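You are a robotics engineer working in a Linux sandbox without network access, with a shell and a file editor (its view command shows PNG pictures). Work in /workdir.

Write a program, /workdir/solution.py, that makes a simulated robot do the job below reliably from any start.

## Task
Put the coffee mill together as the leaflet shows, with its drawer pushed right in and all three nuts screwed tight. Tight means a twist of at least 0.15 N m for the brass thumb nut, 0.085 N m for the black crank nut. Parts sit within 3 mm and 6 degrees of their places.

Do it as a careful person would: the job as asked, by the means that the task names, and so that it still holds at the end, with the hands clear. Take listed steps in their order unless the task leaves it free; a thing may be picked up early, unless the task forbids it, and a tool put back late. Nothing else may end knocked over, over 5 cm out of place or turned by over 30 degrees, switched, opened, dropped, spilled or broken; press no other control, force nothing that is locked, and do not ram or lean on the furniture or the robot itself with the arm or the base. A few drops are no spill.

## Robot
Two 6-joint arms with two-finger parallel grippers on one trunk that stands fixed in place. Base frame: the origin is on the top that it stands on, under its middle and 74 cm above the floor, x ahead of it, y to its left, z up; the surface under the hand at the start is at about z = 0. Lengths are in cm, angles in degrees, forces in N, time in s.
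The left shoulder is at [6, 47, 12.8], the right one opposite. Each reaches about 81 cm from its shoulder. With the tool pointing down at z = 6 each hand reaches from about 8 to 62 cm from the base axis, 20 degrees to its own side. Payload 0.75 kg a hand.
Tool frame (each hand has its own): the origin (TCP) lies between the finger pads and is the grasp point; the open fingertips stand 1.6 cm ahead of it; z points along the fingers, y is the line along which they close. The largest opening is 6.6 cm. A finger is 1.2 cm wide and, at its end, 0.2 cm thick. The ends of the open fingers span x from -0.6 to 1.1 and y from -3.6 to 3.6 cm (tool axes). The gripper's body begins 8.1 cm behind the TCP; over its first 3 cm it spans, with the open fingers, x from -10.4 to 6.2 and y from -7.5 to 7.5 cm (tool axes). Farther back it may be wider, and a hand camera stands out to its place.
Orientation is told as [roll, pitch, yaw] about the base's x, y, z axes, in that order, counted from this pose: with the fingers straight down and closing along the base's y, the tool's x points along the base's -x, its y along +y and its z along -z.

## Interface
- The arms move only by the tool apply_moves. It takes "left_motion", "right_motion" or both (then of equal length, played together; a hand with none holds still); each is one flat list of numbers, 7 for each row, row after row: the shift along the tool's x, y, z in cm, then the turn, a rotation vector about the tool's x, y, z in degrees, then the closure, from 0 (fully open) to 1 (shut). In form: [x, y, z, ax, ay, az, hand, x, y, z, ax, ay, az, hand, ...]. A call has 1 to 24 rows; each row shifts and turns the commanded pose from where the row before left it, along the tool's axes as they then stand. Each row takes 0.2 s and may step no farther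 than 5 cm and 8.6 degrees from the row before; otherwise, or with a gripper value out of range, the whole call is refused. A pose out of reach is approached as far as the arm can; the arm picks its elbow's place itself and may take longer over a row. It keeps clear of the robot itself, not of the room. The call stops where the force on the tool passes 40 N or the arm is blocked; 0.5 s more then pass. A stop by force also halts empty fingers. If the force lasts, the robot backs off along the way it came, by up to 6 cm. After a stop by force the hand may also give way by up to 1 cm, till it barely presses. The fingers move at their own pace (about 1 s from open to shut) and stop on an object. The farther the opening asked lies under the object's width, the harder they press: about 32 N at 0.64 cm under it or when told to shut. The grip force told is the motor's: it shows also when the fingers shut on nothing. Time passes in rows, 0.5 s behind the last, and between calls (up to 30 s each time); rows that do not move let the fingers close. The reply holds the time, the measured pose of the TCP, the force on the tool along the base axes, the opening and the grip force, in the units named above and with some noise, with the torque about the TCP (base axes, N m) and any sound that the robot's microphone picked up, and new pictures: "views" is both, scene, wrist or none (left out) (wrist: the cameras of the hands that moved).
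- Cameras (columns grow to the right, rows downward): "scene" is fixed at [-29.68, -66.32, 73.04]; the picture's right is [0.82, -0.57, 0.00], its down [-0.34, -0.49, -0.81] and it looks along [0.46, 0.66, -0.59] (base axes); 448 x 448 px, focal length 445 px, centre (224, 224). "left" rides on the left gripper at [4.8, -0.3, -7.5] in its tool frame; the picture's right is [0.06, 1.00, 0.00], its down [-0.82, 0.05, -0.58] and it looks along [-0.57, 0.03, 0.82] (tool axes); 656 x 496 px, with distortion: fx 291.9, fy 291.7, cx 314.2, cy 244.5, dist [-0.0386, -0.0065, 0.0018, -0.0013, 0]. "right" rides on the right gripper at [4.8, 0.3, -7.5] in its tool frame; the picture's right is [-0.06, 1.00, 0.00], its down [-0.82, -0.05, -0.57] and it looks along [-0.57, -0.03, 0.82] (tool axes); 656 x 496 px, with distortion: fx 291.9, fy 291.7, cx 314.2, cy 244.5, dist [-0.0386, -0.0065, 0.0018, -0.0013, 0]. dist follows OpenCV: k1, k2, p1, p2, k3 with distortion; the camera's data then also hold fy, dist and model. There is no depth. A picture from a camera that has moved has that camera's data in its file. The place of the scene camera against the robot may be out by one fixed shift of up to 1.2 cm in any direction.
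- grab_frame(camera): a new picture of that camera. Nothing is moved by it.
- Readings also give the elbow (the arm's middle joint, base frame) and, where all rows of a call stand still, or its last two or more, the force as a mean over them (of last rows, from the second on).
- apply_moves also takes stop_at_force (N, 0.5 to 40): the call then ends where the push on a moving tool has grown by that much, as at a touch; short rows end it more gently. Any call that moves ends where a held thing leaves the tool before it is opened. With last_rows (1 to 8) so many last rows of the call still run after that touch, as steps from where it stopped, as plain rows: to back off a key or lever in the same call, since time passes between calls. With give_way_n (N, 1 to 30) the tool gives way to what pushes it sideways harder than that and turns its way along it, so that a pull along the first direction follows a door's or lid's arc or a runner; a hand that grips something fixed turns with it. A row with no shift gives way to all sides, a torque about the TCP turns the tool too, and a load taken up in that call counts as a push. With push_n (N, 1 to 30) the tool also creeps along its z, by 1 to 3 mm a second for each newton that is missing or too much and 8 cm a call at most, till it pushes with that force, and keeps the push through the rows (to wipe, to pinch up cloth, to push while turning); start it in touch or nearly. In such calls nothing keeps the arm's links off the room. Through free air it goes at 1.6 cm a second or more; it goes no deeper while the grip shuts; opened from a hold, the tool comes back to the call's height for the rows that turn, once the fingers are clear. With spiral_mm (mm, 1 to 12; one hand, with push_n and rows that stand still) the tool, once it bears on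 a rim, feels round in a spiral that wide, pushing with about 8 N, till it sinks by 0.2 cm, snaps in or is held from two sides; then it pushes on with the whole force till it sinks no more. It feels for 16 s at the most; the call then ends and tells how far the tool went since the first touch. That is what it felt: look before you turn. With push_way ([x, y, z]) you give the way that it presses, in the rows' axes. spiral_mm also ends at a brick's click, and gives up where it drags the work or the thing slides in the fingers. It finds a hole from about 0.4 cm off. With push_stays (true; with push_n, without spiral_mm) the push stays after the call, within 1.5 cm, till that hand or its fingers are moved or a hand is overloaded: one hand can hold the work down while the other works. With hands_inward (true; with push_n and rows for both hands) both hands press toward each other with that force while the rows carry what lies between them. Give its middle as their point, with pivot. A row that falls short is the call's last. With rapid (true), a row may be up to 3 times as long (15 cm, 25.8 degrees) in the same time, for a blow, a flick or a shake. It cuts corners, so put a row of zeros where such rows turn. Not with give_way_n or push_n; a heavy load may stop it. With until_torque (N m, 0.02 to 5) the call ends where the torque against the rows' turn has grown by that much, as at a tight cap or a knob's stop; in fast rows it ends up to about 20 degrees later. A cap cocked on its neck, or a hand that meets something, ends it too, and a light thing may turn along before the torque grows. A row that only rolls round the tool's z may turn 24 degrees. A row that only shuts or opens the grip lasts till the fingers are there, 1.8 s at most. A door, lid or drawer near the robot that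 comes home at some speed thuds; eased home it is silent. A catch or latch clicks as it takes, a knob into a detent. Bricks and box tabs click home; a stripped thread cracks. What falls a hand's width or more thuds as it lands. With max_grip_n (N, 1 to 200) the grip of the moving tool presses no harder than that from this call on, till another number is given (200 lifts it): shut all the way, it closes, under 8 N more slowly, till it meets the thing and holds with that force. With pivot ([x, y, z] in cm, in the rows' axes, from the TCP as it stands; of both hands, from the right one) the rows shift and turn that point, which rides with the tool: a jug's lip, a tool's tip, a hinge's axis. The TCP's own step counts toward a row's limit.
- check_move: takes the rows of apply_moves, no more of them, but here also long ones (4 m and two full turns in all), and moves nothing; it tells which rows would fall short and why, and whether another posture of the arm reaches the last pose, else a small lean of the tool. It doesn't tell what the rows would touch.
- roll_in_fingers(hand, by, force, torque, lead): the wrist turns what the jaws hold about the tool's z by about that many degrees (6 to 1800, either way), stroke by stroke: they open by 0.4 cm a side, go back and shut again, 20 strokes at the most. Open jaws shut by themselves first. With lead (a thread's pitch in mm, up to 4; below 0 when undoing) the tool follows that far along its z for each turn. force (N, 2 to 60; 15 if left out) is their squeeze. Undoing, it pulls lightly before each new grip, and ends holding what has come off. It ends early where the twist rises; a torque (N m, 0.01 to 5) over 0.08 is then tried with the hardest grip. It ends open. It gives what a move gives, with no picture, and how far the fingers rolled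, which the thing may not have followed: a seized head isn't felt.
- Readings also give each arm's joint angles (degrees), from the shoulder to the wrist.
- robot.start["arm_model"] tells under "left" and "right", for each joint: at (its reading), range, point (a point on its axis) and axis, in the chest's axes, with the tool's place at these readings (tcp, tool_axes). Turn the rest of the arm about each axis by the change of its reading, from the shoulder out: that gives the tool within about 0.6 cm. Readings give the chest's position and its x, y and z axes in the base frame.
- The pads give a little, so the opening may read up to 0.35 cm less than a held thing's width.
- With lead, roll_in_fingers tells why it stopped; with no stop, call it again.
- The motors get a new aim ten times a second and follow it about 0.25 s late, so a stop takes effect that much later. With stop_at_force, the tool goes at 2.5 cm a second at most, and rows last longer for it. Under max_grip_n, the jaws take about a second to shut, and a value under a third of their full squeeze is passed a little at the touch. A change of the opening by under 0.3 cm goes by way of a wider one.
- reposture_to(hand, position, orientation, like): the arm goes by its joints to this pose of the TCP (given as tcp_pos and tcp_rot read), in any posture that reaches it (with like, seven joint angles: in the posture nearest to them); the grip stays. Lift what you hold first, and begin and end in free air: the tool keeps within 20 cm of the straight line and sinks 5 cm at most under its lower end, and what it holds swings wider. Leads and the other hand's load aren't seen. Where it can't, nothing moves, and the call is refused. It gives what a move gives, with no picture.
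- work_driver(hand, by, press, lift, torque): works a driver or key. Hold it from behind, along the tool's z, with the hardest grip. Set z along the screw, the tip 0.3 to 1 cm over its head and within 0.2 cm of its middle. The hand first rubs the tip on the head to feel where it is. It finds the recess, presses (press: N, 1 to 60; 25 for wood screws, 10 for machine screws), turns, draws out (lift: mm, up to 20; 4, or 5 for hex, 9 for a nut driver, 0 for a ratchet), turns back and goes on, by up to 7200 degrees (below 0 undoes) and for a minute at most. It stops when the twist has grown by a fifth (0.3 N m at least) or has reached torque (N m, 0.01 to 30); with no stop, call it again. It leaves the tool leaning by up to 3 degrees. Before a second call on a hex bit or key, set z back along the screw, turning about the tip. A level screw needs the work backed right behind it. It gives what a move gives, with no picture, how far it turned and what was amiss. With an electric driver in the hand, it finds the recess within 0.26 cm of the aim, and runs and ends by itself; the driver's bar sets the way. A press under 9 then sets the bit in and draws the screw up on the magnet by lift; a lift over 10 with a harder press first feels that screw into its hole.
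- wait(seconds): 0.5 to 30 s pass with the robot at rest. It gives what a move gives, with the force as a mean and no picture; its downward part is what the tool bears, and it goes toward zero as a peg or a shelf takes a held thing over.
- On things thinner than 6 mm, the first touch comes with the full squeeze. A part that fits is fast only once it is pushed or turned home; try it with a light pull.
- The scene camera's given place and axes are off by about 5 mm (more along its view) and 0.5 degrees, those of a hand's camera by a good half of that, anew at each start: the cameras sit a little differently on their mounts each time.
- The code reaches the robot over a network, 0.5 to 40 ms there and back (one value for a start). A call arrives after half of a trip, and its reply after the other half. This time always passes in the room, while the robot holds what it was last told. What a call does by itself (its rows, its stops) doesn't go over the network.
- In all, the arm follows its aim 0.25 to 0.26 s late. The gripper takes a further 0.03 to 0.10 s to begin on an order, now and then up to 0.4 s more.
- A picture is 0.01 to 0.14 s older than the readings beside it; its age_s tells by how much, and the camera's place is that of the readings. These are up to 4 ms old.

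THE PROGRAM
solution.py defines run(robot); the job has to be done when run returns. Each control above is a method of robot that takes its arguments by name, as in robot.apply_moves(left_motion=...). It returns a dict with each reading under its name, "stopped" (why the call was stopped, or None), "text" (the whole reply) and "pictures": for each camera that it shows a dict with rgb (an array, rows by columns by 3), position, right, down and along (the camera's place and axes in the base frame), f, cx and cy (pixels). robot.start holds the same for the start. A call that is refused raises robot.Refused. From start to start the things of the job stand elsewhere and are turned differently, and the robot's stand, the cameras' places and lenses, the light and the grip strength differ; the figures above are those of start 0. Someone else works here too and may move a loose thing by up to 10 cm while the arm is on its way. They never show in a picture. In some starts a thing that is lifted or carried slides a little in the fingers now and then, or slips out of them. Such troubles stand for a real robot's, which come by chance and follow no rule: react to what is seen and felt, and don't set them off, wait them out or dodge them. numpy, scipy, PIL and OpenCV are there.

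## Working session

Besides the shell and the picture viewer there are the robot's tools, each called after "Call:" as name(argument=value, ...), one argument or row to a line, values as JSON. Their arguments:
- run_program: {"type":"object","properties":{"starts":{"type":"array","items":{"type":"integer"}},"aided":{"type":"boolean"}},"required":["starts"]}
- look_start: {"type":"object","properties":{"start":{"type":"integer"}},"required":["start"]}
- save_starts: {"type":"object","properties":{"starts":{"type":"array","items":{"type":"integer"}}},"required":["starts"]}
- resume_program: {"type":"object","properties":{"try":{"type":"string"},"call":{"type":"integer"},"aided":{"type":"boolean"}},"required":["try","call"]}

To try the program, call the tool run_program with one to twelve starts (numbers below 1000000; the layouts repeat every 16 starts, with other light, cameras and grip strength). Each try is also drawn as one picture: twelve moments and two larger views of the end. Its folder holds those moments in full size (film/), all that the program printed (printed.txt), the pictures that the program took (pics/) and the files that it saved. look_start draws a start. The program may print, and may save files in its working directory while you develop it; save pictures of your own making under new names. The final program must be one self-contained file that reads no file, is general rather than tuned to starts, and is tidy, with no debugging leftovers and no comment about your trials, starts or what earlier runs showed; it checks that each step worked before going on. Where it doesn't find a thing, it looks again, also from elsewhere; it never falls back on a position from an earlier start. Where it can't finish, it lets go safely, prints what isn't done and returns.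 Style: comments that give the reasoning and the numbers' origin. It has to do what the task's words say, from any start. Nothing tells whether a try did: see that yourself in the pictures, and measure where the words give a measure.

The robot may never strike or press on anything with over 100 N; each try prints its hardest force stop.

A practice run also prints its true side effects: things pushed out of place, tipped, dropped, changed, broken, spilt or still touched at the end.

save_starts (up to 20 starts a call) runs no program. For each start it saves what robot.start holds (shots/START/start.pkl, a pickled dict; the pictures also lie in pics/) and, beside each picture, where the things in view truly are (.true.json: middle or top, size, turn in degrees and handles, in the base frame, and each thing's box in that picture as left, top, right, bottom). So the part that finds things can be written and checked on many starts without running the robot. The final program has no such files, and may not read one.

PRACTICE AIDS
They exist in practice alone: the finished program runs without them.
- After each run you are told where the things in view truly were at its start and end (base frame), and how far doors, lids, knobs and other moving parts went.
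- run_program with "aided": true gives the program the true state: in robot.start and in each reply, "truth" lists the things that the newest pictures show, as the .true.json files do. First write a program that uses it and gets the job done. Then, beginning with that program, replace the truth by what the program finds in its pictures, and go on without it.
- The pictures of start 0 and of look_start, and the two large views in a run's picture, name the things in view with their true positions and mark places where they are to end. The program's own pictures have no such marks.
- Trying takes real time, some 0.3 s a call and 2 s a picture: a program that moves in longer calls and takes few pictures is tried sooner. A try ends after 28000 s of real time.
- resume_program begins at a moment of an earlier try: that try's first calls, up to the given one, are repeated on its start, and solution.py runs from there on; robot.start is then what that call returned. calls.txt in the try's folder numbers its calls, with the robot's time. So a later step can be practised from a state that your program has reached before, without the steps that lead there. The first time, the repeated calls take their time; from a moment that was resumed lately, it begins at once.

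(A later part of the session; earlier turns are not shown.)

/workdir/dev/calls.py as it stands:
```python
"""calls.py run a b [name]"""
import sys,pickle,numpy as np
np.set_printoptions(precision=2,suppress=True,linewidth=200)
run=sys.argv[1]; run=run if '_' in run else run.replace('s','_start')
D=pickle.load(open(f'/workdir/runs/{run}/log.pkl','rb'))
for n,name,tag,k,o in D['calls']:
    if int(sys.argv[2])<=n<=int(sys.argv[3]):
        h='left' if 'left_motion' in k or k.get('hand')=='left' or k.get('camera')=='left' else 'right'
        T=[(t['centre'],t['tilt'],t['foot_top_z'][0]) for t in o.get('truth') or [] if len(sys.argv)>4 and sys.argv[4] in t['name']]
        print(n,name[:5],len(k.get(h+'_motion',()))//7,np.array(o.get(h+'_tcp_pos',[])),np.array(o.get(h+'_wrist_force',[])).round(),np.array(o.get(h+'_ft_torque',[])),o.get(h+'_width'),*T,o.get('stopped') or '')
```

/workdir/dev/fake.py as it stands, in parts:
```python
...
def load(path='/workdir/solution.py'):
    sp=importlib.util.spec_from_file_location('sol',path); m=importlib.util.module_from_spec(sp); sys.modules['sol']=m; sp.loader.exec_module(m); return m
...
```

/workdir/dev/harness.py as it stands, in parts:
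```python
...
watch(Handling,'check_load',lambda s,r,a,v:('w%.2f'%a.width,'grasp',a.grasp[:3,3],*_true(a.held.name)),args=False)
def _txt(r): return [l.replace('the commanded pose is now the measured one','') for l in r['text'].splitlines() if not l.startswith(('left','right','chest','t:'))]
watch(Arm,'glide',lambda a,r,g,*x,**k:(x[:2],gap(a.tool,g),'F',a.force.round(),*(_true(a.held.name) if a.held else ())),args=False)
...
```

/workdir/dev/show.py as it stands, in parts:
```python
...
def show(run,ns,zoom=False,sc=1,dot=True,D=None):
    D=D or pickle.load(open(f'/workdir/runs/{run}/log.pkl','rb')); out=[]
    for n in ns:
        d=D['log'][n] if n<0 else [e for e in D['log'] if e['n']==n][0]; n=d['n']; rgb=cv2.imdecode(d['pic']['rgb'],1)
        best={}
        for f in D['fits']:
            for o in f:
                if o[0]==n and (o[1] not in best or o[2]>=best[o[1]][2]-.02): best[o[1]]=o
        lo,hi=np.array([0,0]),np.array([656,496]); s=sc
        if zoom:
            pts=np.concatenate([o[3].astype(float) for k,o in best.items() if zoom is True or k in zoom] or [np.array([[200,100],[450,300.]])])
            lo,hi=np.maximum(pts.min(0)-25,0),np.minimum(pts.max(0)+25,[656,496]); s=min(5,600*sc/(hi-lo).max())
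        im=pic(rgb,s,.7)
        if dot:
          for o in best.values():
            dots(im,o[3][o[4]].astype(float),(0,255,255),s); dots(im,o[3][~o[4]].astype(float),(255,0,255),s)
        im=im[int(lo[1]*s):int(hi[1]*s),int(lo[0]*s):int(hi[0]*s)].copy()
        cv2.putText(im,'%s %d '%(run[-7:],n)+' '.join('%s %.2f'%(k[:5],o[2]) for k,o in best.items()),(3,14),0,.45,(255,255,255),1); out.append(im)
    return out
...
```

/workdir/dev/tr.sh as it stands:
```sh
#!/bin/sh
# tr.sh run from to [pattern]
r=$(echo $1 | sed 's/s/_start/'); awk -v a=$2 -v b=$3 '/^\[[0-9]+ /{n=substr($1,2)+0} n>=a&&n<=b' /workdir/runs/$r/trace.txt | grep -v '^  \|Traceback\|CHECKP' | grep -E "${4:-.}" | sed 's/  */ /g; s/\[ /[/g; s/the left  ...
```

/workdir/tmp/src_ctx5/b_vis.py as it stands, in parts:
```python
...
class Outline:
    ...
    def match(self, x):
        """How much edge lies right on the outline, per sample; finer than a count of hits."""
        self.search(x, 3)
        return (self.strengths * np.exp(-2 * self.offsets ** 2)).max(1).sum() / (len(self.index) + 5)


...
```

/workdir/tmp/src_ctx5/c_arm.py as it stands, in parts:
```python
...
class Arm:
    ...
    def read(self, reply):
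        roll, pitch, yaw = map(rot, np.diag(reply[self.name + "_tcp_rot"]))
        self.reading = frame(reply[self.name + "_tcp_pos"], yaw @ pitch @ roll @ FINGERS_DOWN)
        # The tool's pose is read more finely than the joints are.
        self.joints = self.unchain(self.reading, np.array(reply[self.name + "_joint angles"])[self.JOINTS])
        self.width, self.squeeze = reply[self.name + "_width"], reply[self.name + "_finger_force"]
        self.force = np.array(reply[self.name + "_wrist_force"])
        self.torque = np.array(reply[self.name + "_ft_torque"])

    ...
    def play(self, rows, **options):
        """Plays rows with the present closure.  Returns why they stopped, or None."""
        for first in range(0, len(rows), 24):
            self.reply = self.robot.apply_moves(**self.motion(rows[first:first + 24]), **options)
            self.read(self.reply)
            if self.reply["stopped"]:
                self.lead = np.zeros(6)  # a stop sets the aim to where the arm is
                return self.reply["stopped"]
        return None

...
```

```bash
cd /workdir && f(){ sed 's/  */ /g; s/\[ /[/g; s/the commanded pose is now the measured one//; s/TRUE//g; s/stopped in row [0-9]* (.* hand): //' | cut -c1-${W:-200}; }; grep -A400 'FORKED' runs/021_start0/trace.txt | grep -E 'TWIST|DONE' | tail -n +10 | W=90 f | awk 'NR%2==1' ; for s in 2 7; do echo == $s; grep -A400 'DONE crank ' runs/021_start$s/trace.txt | grep -E 'STROKE|TWIST|DRIFT|DONE|FORK' | W=170 f | awk '!/TWIST/||NR%2==0'; done; python dev/calls.py 021s0 866 913 "steel crank" | cut -c1-150 | awk 'NR%4==1'
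```

```text
[881 1130] TWIST -92.638 0.150  [18.9, 0.0] y175 t1 z17.2  [18.6, 0.0] y-91 t0 z0.0 []
[883 1132] TWIST -89.637 0.170  [18.9, 0.0] y172 t1 z17.2  [18.6, 0.0] y-91 t0 z0.0 []
[885 1134] TWIST -86.430 0.150  [18.9, 0.0] y168 t1 z17.2  [18.6, 0.0] y-91 t0 z0.0 []
[887 1136] TWIST -83.223 0.070  [18.8, 0.0] y165 t1 z17.2  [18.6, 0.0] y-91 t0 z0.0 []
[889 1138] TWIST -78.378 0.110  [18.8, 0.0] y161 t1 z17.2  [18.6, 0.0] y-91 t0 z0.0 []
[896 1147] TWIST -81.858 0.120  [18.8, 0.0] y120 t1 z17.2  [18.6, 0.0] y-91 t0 z0.0 []
[898 1149] TWIST -77.040 0.140  [18.8, 0.0] y115 t1 z17.2  [18.6, 0.0] y-91 t0 z0.0 []
[900 1151] TWIST -72.487 0.170  [18.8, 0.0] y110 t1 z17.2  [18.6, 0.0] y-91 t0 z0.0 []
[902 1152] TWIST -69.482 0.160  [18.8, 0.0] y107 t1 z17.2  [18.6, 0.0] y-91 t0 z0.0 []
[913 1168] DONE crank nut fit 0.84/74 [0.01 0.13 0.29 -0.94 0.27 -0.09] cpu 85
== 2
[785 970] DONE crank 0.23 fit 0.89/400 [-0.03 -0.11 0.01 -0.48 -0.94 -0.33] cpu 82
[824 1014] FORK [71.85 -14.19 144.35 0.91 -23.33 -0.29] [0.03 0.05 -0.04 0.09 0.13 -0.17]  [18.1, -2.1] y-90 t0 z16.1
[827 1019] FORKED 1.850  [18.2, -2.1] y-88 t0 z16.1  [18.2, -1.0] y-90 t0 z0.0
[842 1040] STROKE [0.12 0.09 0.46] 0.420 2.010 159.496 [0.02 -0.1 0.08] [5. -17. 1.] []  [18.3, -1.0] y-22 t1 z17.7  [18.2, -1.0] y-105 t1 z6.3  [18.2, -1.0] y-90 t0 z0.0
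[845 1047] DRIFT [0.07 0.09 0.88] 0.420 2.220
[857 1062] STROKE [0.1 -0.02 0.03] 0.340 1.950 159.851 [-0.1 0.03 0.01] [0. 2. -0.] []  [18.2, -1.0] y19 t0 z17.6  [18.2, -1.0] y-105 t0 z6.3  [18.2, -1.0] y-90 t0 z0.0
[861 1074] STROKE [0.04 0.02 -0.15] 0.260 1.940 159.469 [-0.17 -0.2 0.04] [-1. 5. 0.] []  [18.2, -1.1] y61 t1 z17.5  [18.2, -1.1] y-105 t1 z6.3  [18.2, -1.0] y-90 t0 z0.0
[865 1085] STROKE [0.14 0.05 -0.1 ] 0.180 2.040 159.472 [-0.21 -0.21 0.02] [-4. 14. 1.] []  [18.3, -1.1] y104 t1 z17.4  [18.2, -1.0] y-106 t1 z6.3  [18.2, -1.0] y-90 t0 z
[868 1092] DRIFT [0.04 -0. -0.41] 0.180 2.170
[878 1101] DRIFT [0.01 -0.01 1.29] 0.180 2.210
[891 1118] STROKE [0.01 0.02 0.28] 0.100 2.120 159.466 [0.23 0.01 0.04] [3. -7. -0.] []  [18.2, -1.0] y150 t0 z17.5  [18.2, -1.1] y-105 t0 z6.4  [18.2, -1.0] y-90 t0 z0.0
[895 1130] STROKE [-0.01 0.08 0.31] 0.020 2.190 159.780 [-0.23 -0.16 0.08] [-2. 5. 0.] []  [18.2, -1.0] y-167 t0 z17.3  [18.2, -1.0] y-105 t0 z6.3  [18.2, -1.0] y-90 t0 z
[899 1142] STROKE [0.06 0.09 0.24] -0.060 2.110 96.948 [-0.15 -0.13 0. ] [-2. 5. 0.] ['the torque grew by the amount asked; ']  [18.2, -1.0] y-63 t1 z17.4  [18.2, -1.0] y
[901 1143] TWIST 98.953 0.050  [18.2, -1.0] y-65 t1 z17.2  [18.2, -1.0] y-90 t0 z0.0 []
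[903 1145] TWIST 103.683 0.080  [18.2, -1.0] y-69 t1 z17.2  [18.2, -1.0] y-90 t0 z0.0 []
[905 1147] TWIST 108.190 0.120  [18.3, -1.0] y-74 t1 z17.2  [18.2, -1.0] y-90 t0 z0.0 []
[907 1149] TWIST 113.108 0.130  [18.3, -1.0] y-79 t1 z17.2  [18.2, -1.0] y-90 t0 z0.0 []
[909 1151] TWIST 117.953 0.170  [18.3, -1.0] y-84 t1 z17.2  [18.2, -1.0] y-90 t0 z0.0 []
[911 1152] TWIST 121.188 0.110  [18.3, -1.0] y-87 t1 z17.2  [18.2, -1.0] y-90 t0 z0.0 []
[913 1154] TWIST 124.526 0.110  [18.3, -1.0] y-90 t1 z17.2  [18.2, -1.0] y-90 t0 z0.0 []
[915 1156] TWIST 129.314 0.060  [18.3, -1.0] y-95 t1 z17.2  [18.2, -1.0] y-90 t0 z0.0 []
[919 1164] STROKE [0.11 0.05 0.14] -0.060 2.130 -115.010 [-0.3 -0.16 0. ] [-1. 5. 1.] ['the torque grew by the amount asked; ']  [18.3, -1.0] y-138 t1 z17.2  [18.2, -1.0]
[921 1166] TWIST -113.409 0.000  [18.2, -1.0] y-140 t1 z17.2  [18.2, -1.0] y-90 t0 z0.0 []
[923 1168] TWIST -108.870 0.090  [18.3, -1.0] y-144 t1 z17.2  [18.2, -1.0] y-90 t0 z0.0 []
[925 1170] TWIST -104.315 0.190  [18.3, -1.0] y-149 t1 z17.2  [18.2, -1.0] y-90 t0 z0.0 []
[927 1172] TWIST -101.022 0.150  [18.3, -1.0] y-152 t1 z17.2  [18.2, -1.0] y-90 t0 z0.0 []
[929 1174] TWIST -98.052 0.120  [18.4, -1.0] y-155 t1 z17.2  [18.2, -1.0] y-90 t0 z0.0 []
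[931 1176] TWIST -94.912 0.100  [18.4, -1.0] y-158 t1 z17.2  [18.2, -1.0] y-90 t0 z0.0 []
[933 1178] TWIST -89.446 0.070  [18.3, -1.0] y-164 t1 z17.2  [18.2, -1.0] y-90 t0 z0.0 []
[935 1179] TWIST -84.316 0.030  [18.3, -1.0] y-169 t1 z17.2  [18.2, -1.0] y-90 t0 z0.0 []
[939 1185] STROKE [0.07 0.01 0.12] -0.060 2.180 -117.757 [-0.28 -0.12 -0.02] [-3. 14. -2.] ['the torque grew by the amount asked; ']  [18.3, -1.0] y157 t1 z17.2  [18.2, -
[941 1187] TWIST -116.036 0.110  [18.3, -1.0] y155 t0 z17.2  [18.2, -1.0] y-90 t0 z0.0 []
[943 1189] TWIST -111.307 0.110  [18.3, -1.0] y151 t0 z17.2  [18.2, -1.0] y-90 t0 z0.0 []
[945 1191] TWIST -106.531 0.170  [18.4, -1.0] y146 t1 z17.2  [18.2, -1.0] y-90 t0 z0.0 []
[960 1209] DONE crank nut fit 0.75/75 [0. -0.01 0.41 0.14 -0.03 -0.06] cpu 91
== 7
[722 905] DONE crank 0.05 fit 0.84/378 [-0.01 -0.02 -0.01 -0.14 0.36 2.69] cpu 70
[758 951] FORK [73.98 -14.71 145.01 -1.48 -23.31 -0.27] [0.05 0.02 -0.03 0.21 -0.13 -0.21]  [18.7, -2.6] y-102 t0 z16.1
[761 956] FORKED 1.840  [18.6, -2.6] y-105 t0 z16.1  [18.9, -1.6] y-106 t0 z0.0
[775 976] STROKE [-0.02 0.07 0.41] 0.420 2.080 159.712 [-0.11 0.13 0.01] [2. -6. 0.] []  [18.9, -1.5] y-67 t0 z17.7  [18.9, -1.5] y-180 t0 z6.3  [18.9, -1.6] y-106 t0 z0.
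[779 988] STROKE [0. 0.11 0.55] 0.340 2.110 159.523 [0.1 0. 0.08] [3. -12. 2.] []  [18.9, -1.4] y-19 t1 z17.6  [18.9, -1.5] y-180 t1 z6.3  [18.9, -1.6] y-106 t0 z0.0
[783 998] STROKE [0. 0.09 0.63] 0.260 2.220 159.508 [0.11 0.17 0.04] [2. -9. 0.] []  [18.9, -1.4] y25 t0 z17.6  [18.9, -1.5] y180 t1 z6.4  [18.9, -1.6] y-106 t0 z0.0
[786 1004] DRIFT [0.04 0.13 0.6 ] 0.260 2.230
[799 1022] STROKE [-0.01 0.07 0.31] 0.180 2.190 159.671 [-0.22 0.08 0.03] [2. -3. 0.] []  [19.0, -1.4] y68 t1 z17.5  [18.9, -1.5] y180 t1 z6.3  [18.9, -1.6] y-106 t0 z0.0
[802 1028] DRIFT [0.01 0.1 0.55] 0.180 2.230
[817 1045] STROKE [0.09 -0.17 -0.09] 0.100 2.000 159.614 [0. 0.08 0.03] [1. -3. 2.] []  [18.9, -1.5] y116 t0 z17.3  [18.9, -1.5] y180 t0 z6.3  [18.9, -1.6] y-106 t0 z0.0
[820 1051] DRIFT [0.05 -0.16 -0.21] 0.100 2.010
[833 1069] STROKE [0.04 0.04 -0.04] 0.020 1.980 159.268 [0.22 -0.02 0.08] [1. -4. 1.] []  [19.0, -1.5] y162 t0 z17.3  [18.9, -1.5] y179 t0 z6.4  [18.9, -1.6] y-106 t0 z0.
[837 1081] STROKE [0.03 -0.01 -0.07] -0.060 2.070 130.957 [0.29 -0.04 -0.05] [2. -10. 4.] ['the torque grew by the amount asked; ']  [19.0, -1.4] y-130 t1 z17.2  [18.9, -
[839 1083] TWIST 132.741 0.070  [19.0, -1.4] y-132 t1 z17.2  [18.9, -1.6] y-106 t0 z0.0 []
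[841 1085] TWIST 137.463 0.120  [19.0, -1.4] y-137 t1 z17.2  [18.9, -1.6] y-106 t0 z0.0 []
[843 1087] TWIST 142.390 0.140  [19.0, -1.5] y-142 t1 z17.2  [18.9, -1.6] y-106 t0 z0.0 []
[845 1088] TWIST 145.283 0.160  [19.0, -1.5] y-145 t0 z17.2  [18.9, -1.6] y-106 t0 z0.0 []
[859 1110] DONE crank nut fit 0.71/70 [0.03 -0. -0.02 0.18 0.28 0.06] cpu 77
866 apply 17 [19.39  0.69 18.76] [ 1. -2.  0.] [-0.07 -0.06  0.07] 2.11 ([18.7, -1.0, 17.7], 1, 16.1) 
870 apply 16 [19.6   0.73 18.76] [  4. -12.   7.] [ 0.4   0.01 -0.03] 2.16 ([18.7, -1.1, 17.7], 1, 16.0) stopped in row 3 (left hand): the torque grew
874 apply 2 [19.62  0.73 18.76] [-2.  4. -1.] [-0.43 -0.07  0.07] 2.13 ([18.7, -1.1, 17.7], 1, 16.0) 
878 apply 2 [19.69  0.68 18.75] [  4. -13.   6.] [0.35 0.09 0.15] 2.13 ([18.7, -1.1, 17.7], 1, 16.0) 
882 apply 2 [19.69  0.67 18.76] [ 1. -1.  0.] [-0.19  0.05  0.12] 2.13 ([18.7, -1.0, 17.7], 1, 16.0) 
886 apply 2 [19.68  0.67 18.75] [ 2. -7.  2.] [-0.02  0.12  0.14] 2.13 ([18.7, -1.0, 17.7], 1, 16.1) 
890 apply 2 [19.64  0.64 18.75] [-3.  8. -0.] [-0.32 -0.19  0.01] 2.13 ([18.7, -1.0, 17.7], 1, 16.1) 
894 apply 16 [19.81  0.69 18.72] [ 2. -6.  3.] [ 0.38 -0.01  0.02] 2.09 ([18.7, -1.0, 17.7], 1, 16.1) stopped in row 5 (left hand): the torque grew by
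898 apply 2 [19.82  0.69 18.7 ] [-1.  2. -0.] [-0.09 -0.11  0.14] 2.05 ([18.6, -1.0, 17.7], 1, 16.1) 
902 apply 2 [19.82  0.64 18.7 ] [-2.  8. -0.] [-0.36 -0.07  0.16] 2.05 ([18.6, -1.0, 17.7], 1, 16.1) 
906 grab_ 0 [] [] [] None ([18.6, -1.0, 17.7], 0, 16.1) 
910 apply 5 [17.35 -6.9  22.6 ] [-0.  1. -8.] [ 0.21 -0.04  0.01] 5.32 ([18.6, -1.0, 17.7], 0, 16.1) 
```

```bash
cd /workdir && cat > dev/tw.py <<'E'
"""tw.py run a b: twist data"""
import sys,pickle,numpy as np
from scipy.spatial.transform import Rotation as Ro
np.set_printoptions(precision=2,suppress=True,linewidth=200)
run=sys.argv[1].replace('s','_start'); D=pickle.load(open(f'/workdir/runs/{run}/log.pkl','rb'))
for n,name,tag,k,o in D['calls']:
    if int(sys.argv[2])<=n<=int(sys.argv[3]) and name=='apply_moves':
        h='left' if 'left_motion' in k else 'right'; z=-Ro.from_euler('xyz',o[h+'_tcp_rot'],degrees=True).as_matrix()[:,2]
        T={t['name']:t for t in o.get('truth') or []}
        y=[('%s %d'%(nm.split()[-1][:3],t['yaw'])) for nm,t in T.items() if any(w in nm for w in sys.argv[4].split(','))]
        print(n,'%.0f'%o[h+'_joint angles'][6],'w%.2f'%o[h+'_width'],'M %.2f'%-(np.array(o[h+'_ft_torque'])@z),np.array(o[h+'_wrist_force']).round(),*y,np.array(o['right_tcp_pos'][:2]) if h=='left' else '',np.array(o['right_wrist_force'][:2]).round() if h=='left' else '',[l for l in o['text'].splitlines() if 'sound' in l or 'heard' in l] or '')
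E
python dev/tw.py 021s0 866 905 crank,collar; echo; python dev/tw.py 021s2 899 950 crank,collar | awk 'NR%2==1'
```

```text
866 -159 w2.11 M 0.07 [ 1. -2.  0.] col -96 cra -94 nut -159 [17.83 -7.02] [-1. -0.] 
867 -160 w3.10 M 0.02 [ 0. -1. -2.] col -96 cra -93 nut -157 [17.86 -7.03] [-1.  1.] 
868 159 w3.10 M -0.02 [ 2. -8.  2.] col -96 cra -93 nut -156 [17.88 -7.04] [0. 1.] 
869 160 w2.21 M 0.01 [-0. -0.  0.] col -94 cra -91 nut -155 [17.91 -7.06] [-1.  0.] 
870 110 w2.16 M -0.04 [  4. -12.   7.] col -97 cra -91 nut -168 [17.67 -6.98] [-1.  3.] 
871 110 w2.13 M -0.00 [-1.  3. -1.] col -98 cra -93 nut -168 [17.67 -6.99] [0. 3.] 
872 109 w2.13 M 0.06 [ 2. -8.  6.] col -98 cra -95 nut -170 [17.67 -6.99] [-0.  3.] 
873 106 w2.13 M 0.17 [  3. -15.   9.] col -98 cra -96 nut -172 [17.59 -6.98] [-1. -1.] 
874 106 w2.13 M 0.08 [-2.  4. -1.] col -99 cra -97 nut -173 [17.56 -6.97] [-1. -1.] 
875 103 w2.13 M 0.11 [-2.  8. -0.] col -100 cra -98 nut -175 [17.45 -6.94] [-1. -1.] 
876 101 w2.13 M 0.14 [-2.  5.  1.] col -102 cra -99 nut -177 [17.38 -6.88] [-3. -1.] 
877 98 w2.13 M 0.13 [ 1. -5.  1.] col -104 cra -100 nut -180 [17.34 -6.86] [-2. -0.] 
878 96 w2.13 M 0.14 [  4. -13.   6.] col -105 cra -100 nut 178 [17.34 -6.86] [-1. -1.] 
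879 96 w2.13 M 0.16 [-0.  2.  0.] col -106 cra -100 nut 178 [17.34 -6.86] [-1. -1.] 
880 95 w2.13 M 0.11 [ 0.  1. -0.] col -106 cra -100 nut 177 [17.34 -6.86] [-2.  0.] 
881 93 w2.13 M 0.16 [-0.  1. -1.] col -108 cra -100 nut 175 [17.29 -6.86] [-2. -0.] 
882 92 w2.13 M 0.12 [ 1. -1.  0.] col -108 cra -100 nut 174 [17.29 -6.86] [-3. -1.] 
883 90 w2.13 M 0.18 [ 1.  1. -0.] col -109 cra -100 nut 172 [17.28 -6.85] [-1.  0.] 
884 89 w2.13 M 0.14 [ 2. -7.  1.] col -110 cra -100 nut 171 [17.28 -6.85] [-2.  1.] 
885 86 w2.13 M 0.15 [ 2. -6.  2.] col -111 cra -100 nut 168 [17.28 -6.85] [-2. -1.] 
886 86 w2.13 M 0.14 [ 2. -7.  2.] col -112 cra -100 nut 168 [17.28 -6.85] [-3.  0.] 
887 83 w2.13 M 0.08 [-1.  1.  0.] col -114 cra -100 nut 165 [17.27 -6.84] [-2. -0.] 
888 81 w2.13 M 0.09 [-2.  6.  0.] col -116 cra -100 nut 163 [17.28 -6.85] [-2. -0.] 
889 78 w2.13 M 0.11 [ 0.  2. -0.] col -119 cra -99 nut 161 [17.33 -6.86] [-3. -1.] 
890 76 w2.13 M 0.02 [-3.  8. -0.] col -122 cra -98 nut 158 [17.44 -6.89] [-1.  0.] 
891 75 w3.08 M 0.03 [-2.  2. -2.] col -122 cra -95 nut 158 [17.58 -6.94] [-0. -1.] 
892 160 w3.08 M -0.01 [  4. -11.   4.] col -121 cra -92 nut 158 [17.58 -6.94] [-0.  0.] 
893 160 w2.09 M 0.02 [ 1. -8.  4.] col -123 cra -91 nut 156 [17.68 -6.94] [-0.  0.] 
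894 83 w2.09 M 0.01 [ 2. -6.  3.] col -160 cra -95 nut 121 [17.36 -6.85] [-1. -1.] 
895 84 w2.05 M 0.01 [ 2. -9.  4.] col -160 cra -97 nut 122 [17.36 -6.85] [-1. -1.] 
896 82 w2.05 M 0.11 [ 2. -4.  2.] col -161 cra -99 nut 120 [17.34 -6.84] [-1. -1.] 
897 80 w2.05 M 0.10 [ 0. -1. -0.] col -162 cra -100 nut 117 [17.21 -6.81] [-1.  0.] 
898 77 w2.05 M 0.15 [-1.  2. -0.] col -164 cra -101 nut 115 [17.08 -6.8 ] [-1. -0.] 
899 75 w2.05 M 0.13 [ 1. -6.  2.] col -166 cra -102 nut 113 [16.99 -6.74] [-2. -1.] 
900 72 w2.05 M 0.18 [-3.  8. -1.] col -167 cra -102 nut 110 [16.96 -6.73] [-2.  0.] 
901 72 w2.05 M 0.13 [ 0. -4.  1.] col -168 cra -102 nut 110 [16.96 -6.73] [-2. -1.] 
902 70 w2.05 M 0.17 [-2.  8. -0.] col -169 cra -103 nut 107 [16.96 -6.73] [-2.  1.] 
903 69 w2.05 M 0.17 [ 1. -5.  1.] col -170 cra -102 nut 107 [16.96 -6.73] [-2. -0.] 
904 68 w3.45 M 0.04 [ 1. -2.  2.] col -168 cra -99 nut 112 [17.23 -6.8 ] [-1. -1.] 
905 68 w3.45 M 0.00 [-5. 17. -8.] col -168 cra -99 nut 115 [17.24 -6.8 ] [ 0. -1.] 

899 -97 w2.11 M -0.00 [-2.  5.  0.] col 12 cra -89 nut -63 [18.46 -8.62] [2. 0.] 
901 -99 w2.05 M 0.05 [-1.  2.  0.] col 12 cra -92 nut -65 [18.44 -8.61] [ 0. -1.] 
903 -104 w2.05 M 0.08 [ 0. -3.  0.] col 13 cra -95 nut -69 [18.2  -8.55] [-2. -1.] 
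905 -108 w2.05 M 0.12 [ 2. -6.  1.] col 13 cra -97 nut -74 [18.08 -8.49] [-2. -1.] 
907 -113 w2.05 M 0.13 [ 2. -6.  1.] col 12 cra -98 nut -79 [18.04 -8.47] [-2.  0.] 
909 -118 w2.05 M 0.17 [  5. -15.   7.] col 12 cra -98 nut -84 [18.01 -8.46] [-2.  0.] 
911 -121 w2.05 M 0.11 [-1.  6.  0.] col 10 cra -98 nut -87 [18.01 -8.46] [-2.  1.] 
913 -124 w2.05 M 0.11 [-0.  0.  0.] col 7 cra -98 nut -90 [18.   -8.46] [-2. -1.] 
915 -129 w2.05 M 0.06 [-1.  6. -0.] col 4 cra -98 nut -95 [18.02 -8.46] [-1.  0.] 
917 159 w3.14 M -0.02 [ 1. -3.  1.] col 2 cra -90 nut -97 [18.28 -8.54] [ 0. -0.] 
919 115 w2.13 M 0.00 [-1.  5.  1.] col -36 cra -93 nut -138 [17.95 -8.45] [0. 0.] 
921 113 w2.08 M 0.00 [ 1. -5.  3.] col -39 cra -98 nut -140 [17.93 -8.45] [-1.  1.] 
923 109 w2.08 M 0.09 [-1.  4. -1.] col -42 cra -100 nut -144 [17.78 -8.4 ] [-1.  1.] 
925 104 w2.08 M 0.19 [  3. -12.   7.] col -46 cra -102 nut -149 [17.65 -8.35] [-2.  1.] 
927 101 w2.08 M 0.15 [-2.  8.  0.] col -49 cra -103 nut -152 [17.58 -8.32] [-1.  1.] 
929 98 w2.08 M 0.13 [-3. 10. -0.] col -52 cra -103 nut -155 [17.55 -8.31] [-2.  1.] 
931 95 w2.08 M 0.10 [ 1. -7.  2.] col -56 cra -103 nut -158 [17.55 -8.31] [-1.  0.] 
933 90 w2.08 M 0.07 [-2.  7. -0.] col -61 cra -103 nut -164 [17.58 -8.31] [-2.  0.] 
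935 84 w2.08 M 0.04 [-2.  8. -1.] col -67 cra -100 nut -169 [17.8  -8.38] [ 0. -0.] 
937 160 w3.18 M -0.02 [ 1. -4.  2.] col -67 cra -95 nut -169 [17.86 -8.4 ] [-0.  0.] 
939 118 w2.18 M -0.02 [-3. 14. -2.] col -100 cra -97 nut 157 [17.59 -8.35] [-2. -1.] 
941 116 w2.10 M 0.11 [  2. -12.   7.] col -103 cra -102 nut 155 [17.55 -8.33] [-0.  1.] 
943 111 w2.10 M 0.11 [ 2. -6.  3.] col -107 cra -104 nut 151 [17.4  -8.29] [-1.  1.] 
945 106 w2.10 M 0.17 [-4. 13. -3.] col -112 cra -106 nut 146 [17.26 -8.25] [-3.  1.] 
947 106 w3.51 M -0.03 [ 1. -1.  0.] col -111 cra -104 nut 150 [17.43 -8.3 ] [-0.  0.] 
```

```bash
cd /workdir && echo S0; W=170 dev/tr.sh 021s0 250 266 'spot|check_load|reach|STOP'; python dev/calls.py 021s0 259 266 "ring burr" | cut -c1-140; echo S1; W=170 dev/tr.sh 021s1 66 200 'spot|check_load|reach|TROUB|put_'; python dev/calls.py 021s1 165 172 "ring burr"| cut -c1-140; echo S7;  W=150 dev/tr.sh 021s7 88 300 'spot|check_load|reach|TROUB|put_|seek|STOP|move_case' | head -42
```

```text
S0
[250 257] spot left ring burr -> 0.05 (12.97 27.72 0.02 y-0.1 t0.0) 0.80 TRUE [12.3, 27.6] y-86 t0 z0.0
[254 260] spot left ring burr -> 0.04 (13.01 27.73 0.01 y-0.9 t0.0) 0.80 TRUE [12.3, 27.6] y-86 t0 z0.0
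[263 269] check_load -> fit 0.33/464 [0.44 -0.04 0.64 1.62 -10.41 3.16] w4.68 grasp [0.59 -0.08 3.29] TRUE [12.1, 28.0] y-89 t0 z0.0
[264 271] STOP the held thing left the tool; the commanded pose is now the measured one
259 apply 2 [13.1  28.11  2.79] [-0. -0.  3.] [-0.1  -0.11 -0.08] 6.6 ([12.3, 27.6, 1.1], 0, 0.0) 
260 apply 2 [13.09 28.1   2.56] [-1. -0.  5.] [0.25 0.11 0.02] 6.6 ([12.3, 27.6, 1.1], 0, 0.0) 
261 apply 1 [13.18 28.08  2.59] [0. 1. 7.] [-0.03 -0.07  0.02] 4.65 ([12.3, 27.7, 1.1], 0, 0.0) 
262 apply 4 [13.12 28.19  5.09] [-0. -0. -7.] [-0.3  -0.17 -0.07] 4.68 ([12.1, 28.0, 1.1], 0, 0.0) 
263 grab_ 0 [] [] [] None ([12.1, 28.0, 1.1], 0, 0.0) 
264 apply 1 [13.17 28.12  5.18] [ 1. -1.  1.] [ 0.2   0.01 -0.04] 0.0 ([12.1, 28.0, 1.1], 0, 0.0) stopped in row 1 (left hand): the held thi
265 apply 1 [13.17 28.12  5.18] [-1. -0.  2.] [ 0.19  0.01 -0.03] 1.39 ([12.1, 28.0, 1.1], 0, 0.0) 
266 apply 3 [13.14 28.25  7.16] [ 0. -1. -7.] [-0.34 -0.06  0.01] 1.39 ([12.1, 28.0, 1.1], 0, 0.0) 
S1
[74 101] reach_for -> left (-0.01 0.01 7.52 y120.0 t12.0)
[75 101] spot left spindle -> 0.12 (1.24 29.16 0.74 y53.1 t0.0) 0.77 TRUE [1.1, 28.6] y-66 t0 z0.7
[79 104] spot left spindle -> 0.02 (1.26 29.15 0.78 y-5.2 t0.0) 0.73 TRUE [1.1, 28.6] y-66 t0 z0.7
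[79 104] TROUBLE Trouble("the left arm can't go straight to [1.3 29.2 9.2]") [' ~~~~~~~~~~^^^^^^^^^^^^^^^^^^^^^^^^^^^^^^^^^^^^^^^^^^^^^^^^', ' raise Trouble(f"the {self.n
[92 121] reach_for -> left (0.01 0.00 7.52 y15.0 t12.0)
[93 121] spot left spindle -> 0.25 (1.50 29.10 0.51 y46.6 t0.0) 0.64 TRUE [1.1, 28.6] y-66 t0 z0.7
[97 125] spot left spindle -> 0.07 (1.48 29.16 0.54 y54.1 t0.0) 0.76 TRUE [1.1, 28.6] y-66 t0 z0.7
[104 131] check_load -> fit 0.75/364 [-0.04 0.02 -0.02 0.35 0.93 -0.27] w1.00 grasp [1.64 -0.04 7.33] TRUE [1.1, 28.7] y-66 t0 z3.3
[108 136] check_load -> fit 0.76/355 [0.02 -0.01 0.01 0.01 0.16 -0.14] w1.00 grasp [1.68 -0.05 7.33] TRUE [18.5, 2.4] y-151 t0 z11.4
[113 140] check_load -> fit 0.77/361 [-0. -0. 0. -0.01 0.07 -0.02] w1.00 grasp [1.68 -0.05 7.33] TRUE [18.3, 2.0] y-150 t1 z10.4
[122 147] check_load -> fit 0.72/350 [-0. -0. -0.01 -0.02 -0.07 0.23] w1.00 grasp [1.67 -0.04 7.33] TRUE [18.4, 2.1] y-150 t1 z8.8
[128 152] check_load -> fit 0.74/352 [0.01 0. -0.01 -0.06 -0.1 0.02] w1.00 grasp [1.68 -0.04 7.32] TRUE [18.3, 2.3] y-151 t1 z7.7
[135 158] check_load -> fit 0.73/354 [0. 0. -0. -0.06 -0.08 -0.03] w1.00 grasp [1.67 -0.03 7.32] TRUE [18.5, 2.1] y-150 t1 z7.9
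[151 176] reach_for -> left (0.48 -0.83 2.40 y-60.0 t24.0)
[152 176] spot left ring burr -> 0.15 (11.20 34.64 0.11 y-0.2 t0.0) 0.79 TRUE [11.0, 34.2] y-94 t0 z0.0
[157 180] spot left ring burr -> 0.03 (11.21 34.67 0.11 y-0.4 t0.0) 0.82 TRUE [11.0, 34.2] y-94 t0 z0.0
[164 187] check_load -> fit 0.83/502 [0.02 0.01 -0.01 -0.02 -0.18 -0.44] w4.73 grasp [-0.09 0.01 2.44] TRUE [11.1, 34.1] y-95 t0 z2.6
[164 187] TROUBLE Trouble('the left arm has no clear way to [19. 1.6 22.1]') [' ~~~~~~~~~~^^^^^^^^^^^^^^^^^^^^^^^^^^^^^^^^^^^^^^^^^^^^^^^^^', ' raise Trouble(f"the {self.
[167 190] TROUBLE Trouble('the left arm has no clear way to [19. 1.6 22.1]') [' ~~~~~~~~~~^^^^^^^^^^^^^^^^^^^^^^^^^^^^^^^^^^^^^^^^^^^^^^^^^', ' raise Trouble(f"the {self.
[172 194] TROUBLE Trouble('the left arm has no clear way to [19. 1.6 22.1]') [' ~~~~~~~~~~^^^^^^^^^^^^^^^^^^^^^^^^^^^^^^^^^^^^^^^^^^^^^^^^^', ' raise Trouble(f"the {self.
165 apply 1 [10.46 33.22  5.32] [ 1. -1. -7.] [-0.19 -0.07  0.1 ] 4.73 ([11.1, 34.1, 3.8], 0, 2.6) 
166 apply 1 [ 30.21 -41.1   20.18] [-0.  1. -0.] [ 0.01  0.   -0.02] 6.6 ([11.1, 34.1, 3.8], 0, 2.6) 
167 apply 3 [ 30.23 -41.08  22.63] [ 1.  1. -5.] [ 0.13 -0.26 -0.05] 6.6 ([11.1, 34.0, 3.8], 0, 2.7) 
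168 apply 1 [10.49 33.21  5.36] [ 1. -1. -7.] [-0.2  -0.08  0.1 ] 4.73 ([11.1, 34.0, 3.8], 0, 2.7) 
169 apply 1 [ 30.24 -41.08  22.67] [ 1.  0. -5.] [ 0.1  -0.26 -0.02] 6.6 ([11.1, 34.0, 3.8], 0, 2.7) 
170 apply 3 [ 30.3  -41.07  24.65] [-6. -2. -6.] [ 0.14 -0.22  0.01] 6.6 ([11.2, 34.0, 3.8], 0, 2.7) 
171 check 24 [] [] [] None ([11.2, 34.0, 3.8], 0, 2.7) 
172 apply 3 [ 30.37 -41.09  20.8 ] [6. 2. 4.] [-0.11  0.26  0.02] 6.6 ([11.2, 34.0, 3.8], 1, 2.7) 
S7
[89 108] move_case (19.52 -0.83 0.00 y-34.8 t0.0) -> None (19.96 -0.52 0.00 y-33.9 t0.0) TRUE [20.0, -0.8] y-125 t0 z0.0
[92 113] reach_for -> left (1.93 0.00 3.92 y0.0 t15.0)
[93 113] spot left drawer -> 0.12 (4.44 14.46 -0.04 y-13.3 t0.0) 0.85 TRUE [8.5, 13.4] y-105 t0 z0.0
[98 117] spot left drawer -> 0.03 (4.45 14.42 -0.06 y-13.3 t0.0) 0.81 TRUE [8.5, 13.4] y-105 t0 z0.0
[105 124] check_load -> fit 0.79/718 [-0.02 0. -0.04 0.25 -0.01 0.04] w5.54 grasp [2.82 -0.01 3.33] TRUE [8.5, 13.5] y-104 t0 z2.4
[109 127] STOP the held thing left the tool; the commanded pose is now the measured one
[109 127] TROUBLE Trouble('the held thing left the tool; the commanded pose is now the measured one') [' ~~~~~~~~~~^^^^^^^^^^^^^^^^^^^^^^^^^^^^^^^^^^^
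[124 145] seek drawer -> None (-1.74 6.48 -0.07 y-8.2 t0.0) TRUE [2.5, 6.4] y169 t90 z-0.5
[125 145] reach_for -> None
[125 145] reach_for -> None
[125 145] TROUBLE Trouble('the drawer could not be picked up') [' ~~~~~~~~~^^^^^^^^^^^', ' raise Trouble(f"the {thing.name} could not be picked up")']
[133 156] reach_for -> None
[133 156] reach_for -> None
[133 156] TROUBLE Trouble('the drawer could not be picked up') [' ~~~~~~~~~^^^^^^^^^^^', ' raise Trouble(f"the {thing.name} could not be picked up")']
[152 181] TROUBLE Trouble('the mill is not where it was') [" r=f(s,*a,**k); say(name,_show(a) if args else '','->',_show(r),*(extra(s,r,*a,**k) if ext
[161 192] move_case (18.52 -0.83 0.00 y1.2 t0.0) -> None (18.52 -0.83 0.00 y1.2 t0.0) TRUE [19.0, -1.5] y-105 t0 z0.0
[164 197] reach_for -> left (-0.09 -0.34 7.48 y-105.0 t0.0)
[165 197] spot left spindle -> 0.14 (-1.56 24.41 0.69 y-5.3 t0.0) 0.76 TRUE [-1.2, 24.5] y-82 t0 z0.7
[169 200] spot left spindle -> 0.07 (-1.52 24.35 0.54 y-19.9 t0.0) 0.77 TRUE [-1.2, 24.5] y-82 t0 z0.7
[178 209] check_load -> fit 0.72/354 [-0.05 0.01 -0.02 0.21 0.19 0.34] w1.00 grasp [0.36 -0.01 7.43] TRUE [-1.2, 24.6] y-81 t0 z3.2
[183 214] check_load -> fit 0.74/353 [-0.01 -0.01 0.01 0.12 0.23 0.66] w1.00 grasp [0.37 -0.03 7.44] TRUE [18.4, -1.1] y-90 t1 z10.7
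[185 216] check_load -> fit 0.73/347 [0.02 0.01 -0.04 -0.07 -0.11 -0.08] w1.00 grasp [0.38 -0.02 7.4 ] TRUE [18.9, -1.5] y-105 t1 z11.3
[193 223] check_load -> fit 0.73/353 [0. -0. -0.01 0. -0.04 0.01] w1.00 grasp [0.38 -0.02 7.39] TRUE [18.9, -1.3] y-105 t1 z9.0
[205 238] reach_for -> left (0.18 -0.30 2.68 y-60.0 t0.0)
[206 238] spot left ring burr -> 0.07 (22.78 17.90 0.09 y2.1 t0.0) 0.84 TRUE [23.1, 17.6] y-91 t0 z0.0
[210 241] spot left ring burr -> 0.02 (22.78 17.88 0.09 y1.4 t0.0) 0.83 TRUE [23.1, 17.6] y-91 t0 z0.0
[218 249] check_load -> fit 0.86/482 [-0.08 0.01 0.01 0.24 -0.44 -0.03] w4.73 grasp [0.28 0. 2.63] TRUE [23.0, 17.6] y-91 t0 z2.4
[221 252] STOP the held thing left the tool; the commanded pose is now the measured one
[221 252] TROUBLE Trouble('the held thing left the tool; the commanded pose is now the measured one') [' ~~~~~~~~~~^^^^^^^^^^^^^^^^^^^^^^^^^^^^^^^^^^^
[236 269] seek ring burr -> None (23.18 17.91 0.13 y1.1 t0.0) TRUE [23.5, 17.7] y-90 t0 z0.0
[238 272] reach_for -> left (0.18 -0.30 2.68 y-60.0 t0.0)
[239 272] spot left ring burr -> 0.07 (23.21 17.97 0.07 y1.9 t0.0) 0.87 TRUE [23.5, 17.7] y-90 t0 z0.0
[244 276] spot left ring burr -> 0.02 (23.20 17.96 0.07 y2.4 t0.0) 0.85 TRUE [23.5, 17.7] y-90 t0 z0.0
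[251 284] check_load -> fit 0.87/482 [-0.08 0.01 -0. 0.26 -0.41 -0.05] w4.78 grasp [0.23 0. 2.62] TRUE [23.5, 17.7] y-89 t0 z2.6
[254 287] STOP the held thing left the tool; the commanded pose is now the measured one
[254 287] TROUBLE Trouble('the held thing left the tool; the commanded pose is now the measured one') [' ~~~~~~~~~~^^^^^^^^^^^^^^^^^^^^^^^^^^^^^^^^^^^
[267 303] seek ring burr -> None (23.66 14.20 0.12 y1.6 t0.0) TRUE [24.0, 14.0] y-93 t0 z0.0
[269 306] reach_for -> left (0.18 -0.30 2.68 y-60.0 t0.0)
[270 306] spot left ring burr -> 0.08 (23.70 14.27 0.09 y1.2 t0.0) 0.85 TRUE [24.0, 14.0] y-93 t0 z0.0
[274 310] spot left ring burr -> 0.01 (23.70 14.27 0.08 y0.8 t0.0) 0.85 TRUE [24.0, 14.0] y-93 t0 z0.0
[281 316] check_load -> fit 0.87/480 [-0.09 0. -0. 0.29 -0.35 0.04] w4.74 grasp [0.16 -0.01 2.63] TRUE [24.0, 14.0] y-93 t1 z2.4
[285 321] check_load -> fit 0.88/480 [-0. -0. -0.01 0.02 0.04 0.28] w4.74 grasp [0.16 -0.01 2.62] TRUE [18.9, -1.5] y-108 t1 z19.2
```

```bash
cd /workdir && cat > dev/slips.py <<'E'
"""slips.py runs: grasp changes between looks, and lost loads"""
import sys,pickle,re,numpy as np
np.set_printoptions(precision=2,suppress=True,linewidth=200)
for run in sys.argv[1:]:
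    run=run.replace('s','_start'); D=pickle.load(open(f'/workdir/runs/{run}/log.pkl','rb')); out=[]; F=[]
    for l in open(f'/workdir/runs/{run}/trace.txt'):
        m=re.match(r'\[(\d+) (\d+)\] check_load\s+-> fit ([\d.]+)/\d+ \[([^\]]*)\]',l)
        if m:
            x=np.array(m[4].split(),float); tag=[c[2] for c in D['calls'] if c[0]==int(m[1])][0]
            if np.abs(x[:3]).max()>.2 or np.abs(x[3:5]).max()>2.5 or float(m[3])<.55: out.append('%s %s %s %s'%(m[1],tag[:7],m[3],x[[0,2,4]]))
    for n,name,tag,k,o in D['calls']:
        for h in('left','right'):
            if o.get(h+'_finger_force',0)>15: F.append(o[h+'_finger_force'])
            if 'left the tool' in (o.get('stopped') or '') and h+'_motion' in k: out.append('LOST %d %s z%.0f rows %d %s'%(n,tag[:7],o[h+'_tcp_pos'][2],len(k[h+'_motion'])//7,[l for l in o['text'].splitlines() if 'sound' in l or 'hear' in l]))
    print(run,'grip %.0f'%np.median(F),' | '.join(out))
E
python dev/slips.py 021s0 021s1 021s2 021s3 021s5 021s7 020s7 018s0 018s1 018s6 017s0 017s4; python dev/calls.py 021s7 219 223 "ring burr" | cut -c1-150;  python dev/calls.py 021s7 106 111 "drawer" | cut -c1-150; ls runs/021_start7; grep -n "" runs/021_start7/calls.txt | sed -n '219,223p' | cut -c1-200
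```

```text
021_start0 grip 32 140 drawer 0.70 [ 0.4  -0.1  -0.37] | 263 ring bu 0.33 [  0.44   0.64 -10.41] | LOST 264 ring bu z5 rows 1 []
021_start1 grip 27 
021_start2 grip 33 
021_start3 grip 33 
021_start5 grip 23 
021_start7 grip 21 738 crank n 0.75 [ -0.    -0.25 -10.37] | LOST 109 drawer z14 rows 16 [] | LOST 221 ring bu z15 rows 19 [] | LOST 254 ring bu z18 rows 19 ['heard: thud']
020_start7 grip 21 216 drawer 0.73 [0.01 0.4  3.77] | LOST 132 drawer z18 rows 22 []
018_start0 grip 32 
018_start1 grip 27 LOST 127 ring bu z6 rows 4 []
018_start6 grip 33 91 spindle 0.73 [ 0.03  0.25 -1.02] | 538 crank n 0.74 [ 0.03 -0.16 -9.87] | 542 crank n 0.75 [ 0.03 -0.28 -3.35]
017_start0 grip 32 182 hopper 0.75 [-0.02  0.47 -0.15]
017_start4 grip 25 
219 check 24 [] [] [] None ([23.1, 17.6, 3.6], 0, 2.5) 
220 check 24 [] [] [] None ([23.1, 17.6, 3.6], 0, 2.5) 
221 apply 19 [23.86 10.1  15.28] [  6. -12.   2.] [0.14 0.18 0.02] 0.0 ([23.5, 17.7, 1.1], 0, 0.0) stopped in row 9 (left hand): the held thing left t
222 apply 1 [23.87 10.15 15.23] [  6. -12.   1.] [0.24 0.14 0.01] 0.0 ([23.5, 17.7, 1.1], 0, 0.0) 
223 apply 1 [23.87 10.16 15.24] [ 3. -8.  0.] [0.08 0.02 0.02] 1.39 ([23.5, 17.7, 1.1], 0, 0.0) 
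106 check 24 [] [] [] None ([8.5, 13.5, 4.8], 0, 2.4) 
107 check 24 [] [] [] None ([8.5, 13.5, 4.8], 0, 2.4) 
108 check 24 [] [] [] None ([8.5, 13.5, 4.8], 0, 2.4) 
109 apply 16 [ 5.42  8.45 14.08] [-0. -1. -6.] [-0.24 -0.02 -0.07] 0.0 ([2.5, 6.4, 3.1], 90, -0.5) stopped in row 11 (left hand): the held thing left 
110 apply 1 [ 5.41  8.45 14.12] [ 1. -2. -6.] [-0.32 -0.03 -0.08] 0.0 ([2.5, 6.4, 3.1], 90, -0.5) 
111 apply 1 [ 5.42  8.48 14.23] [ 1.  0. -6.] [-0.28  0.17 -0.07] 1.4 ([2.5, 6.4, 3.1], 90, -0.5) 
calls.txt
ck_161.pkl
ck_203.pkl
ck_315.pkl
ck_362.pkl
ck_484.pkl
ck_583.pkl
ck_60.pkl
ck_613.pkl
ck_653.pkl
ck_688.pkl
ck_722.pkl
ck_859.pkl
film
film.png
log.pkl
pics
printed.txt
solution.py
trace.txt
219:219 249.9 s check_move
220:220 250.0 s check_move
221:221 252.3 s apply_moves
222:222 253.0 s apply_moves
223:223 253.9 s apply_moves
```

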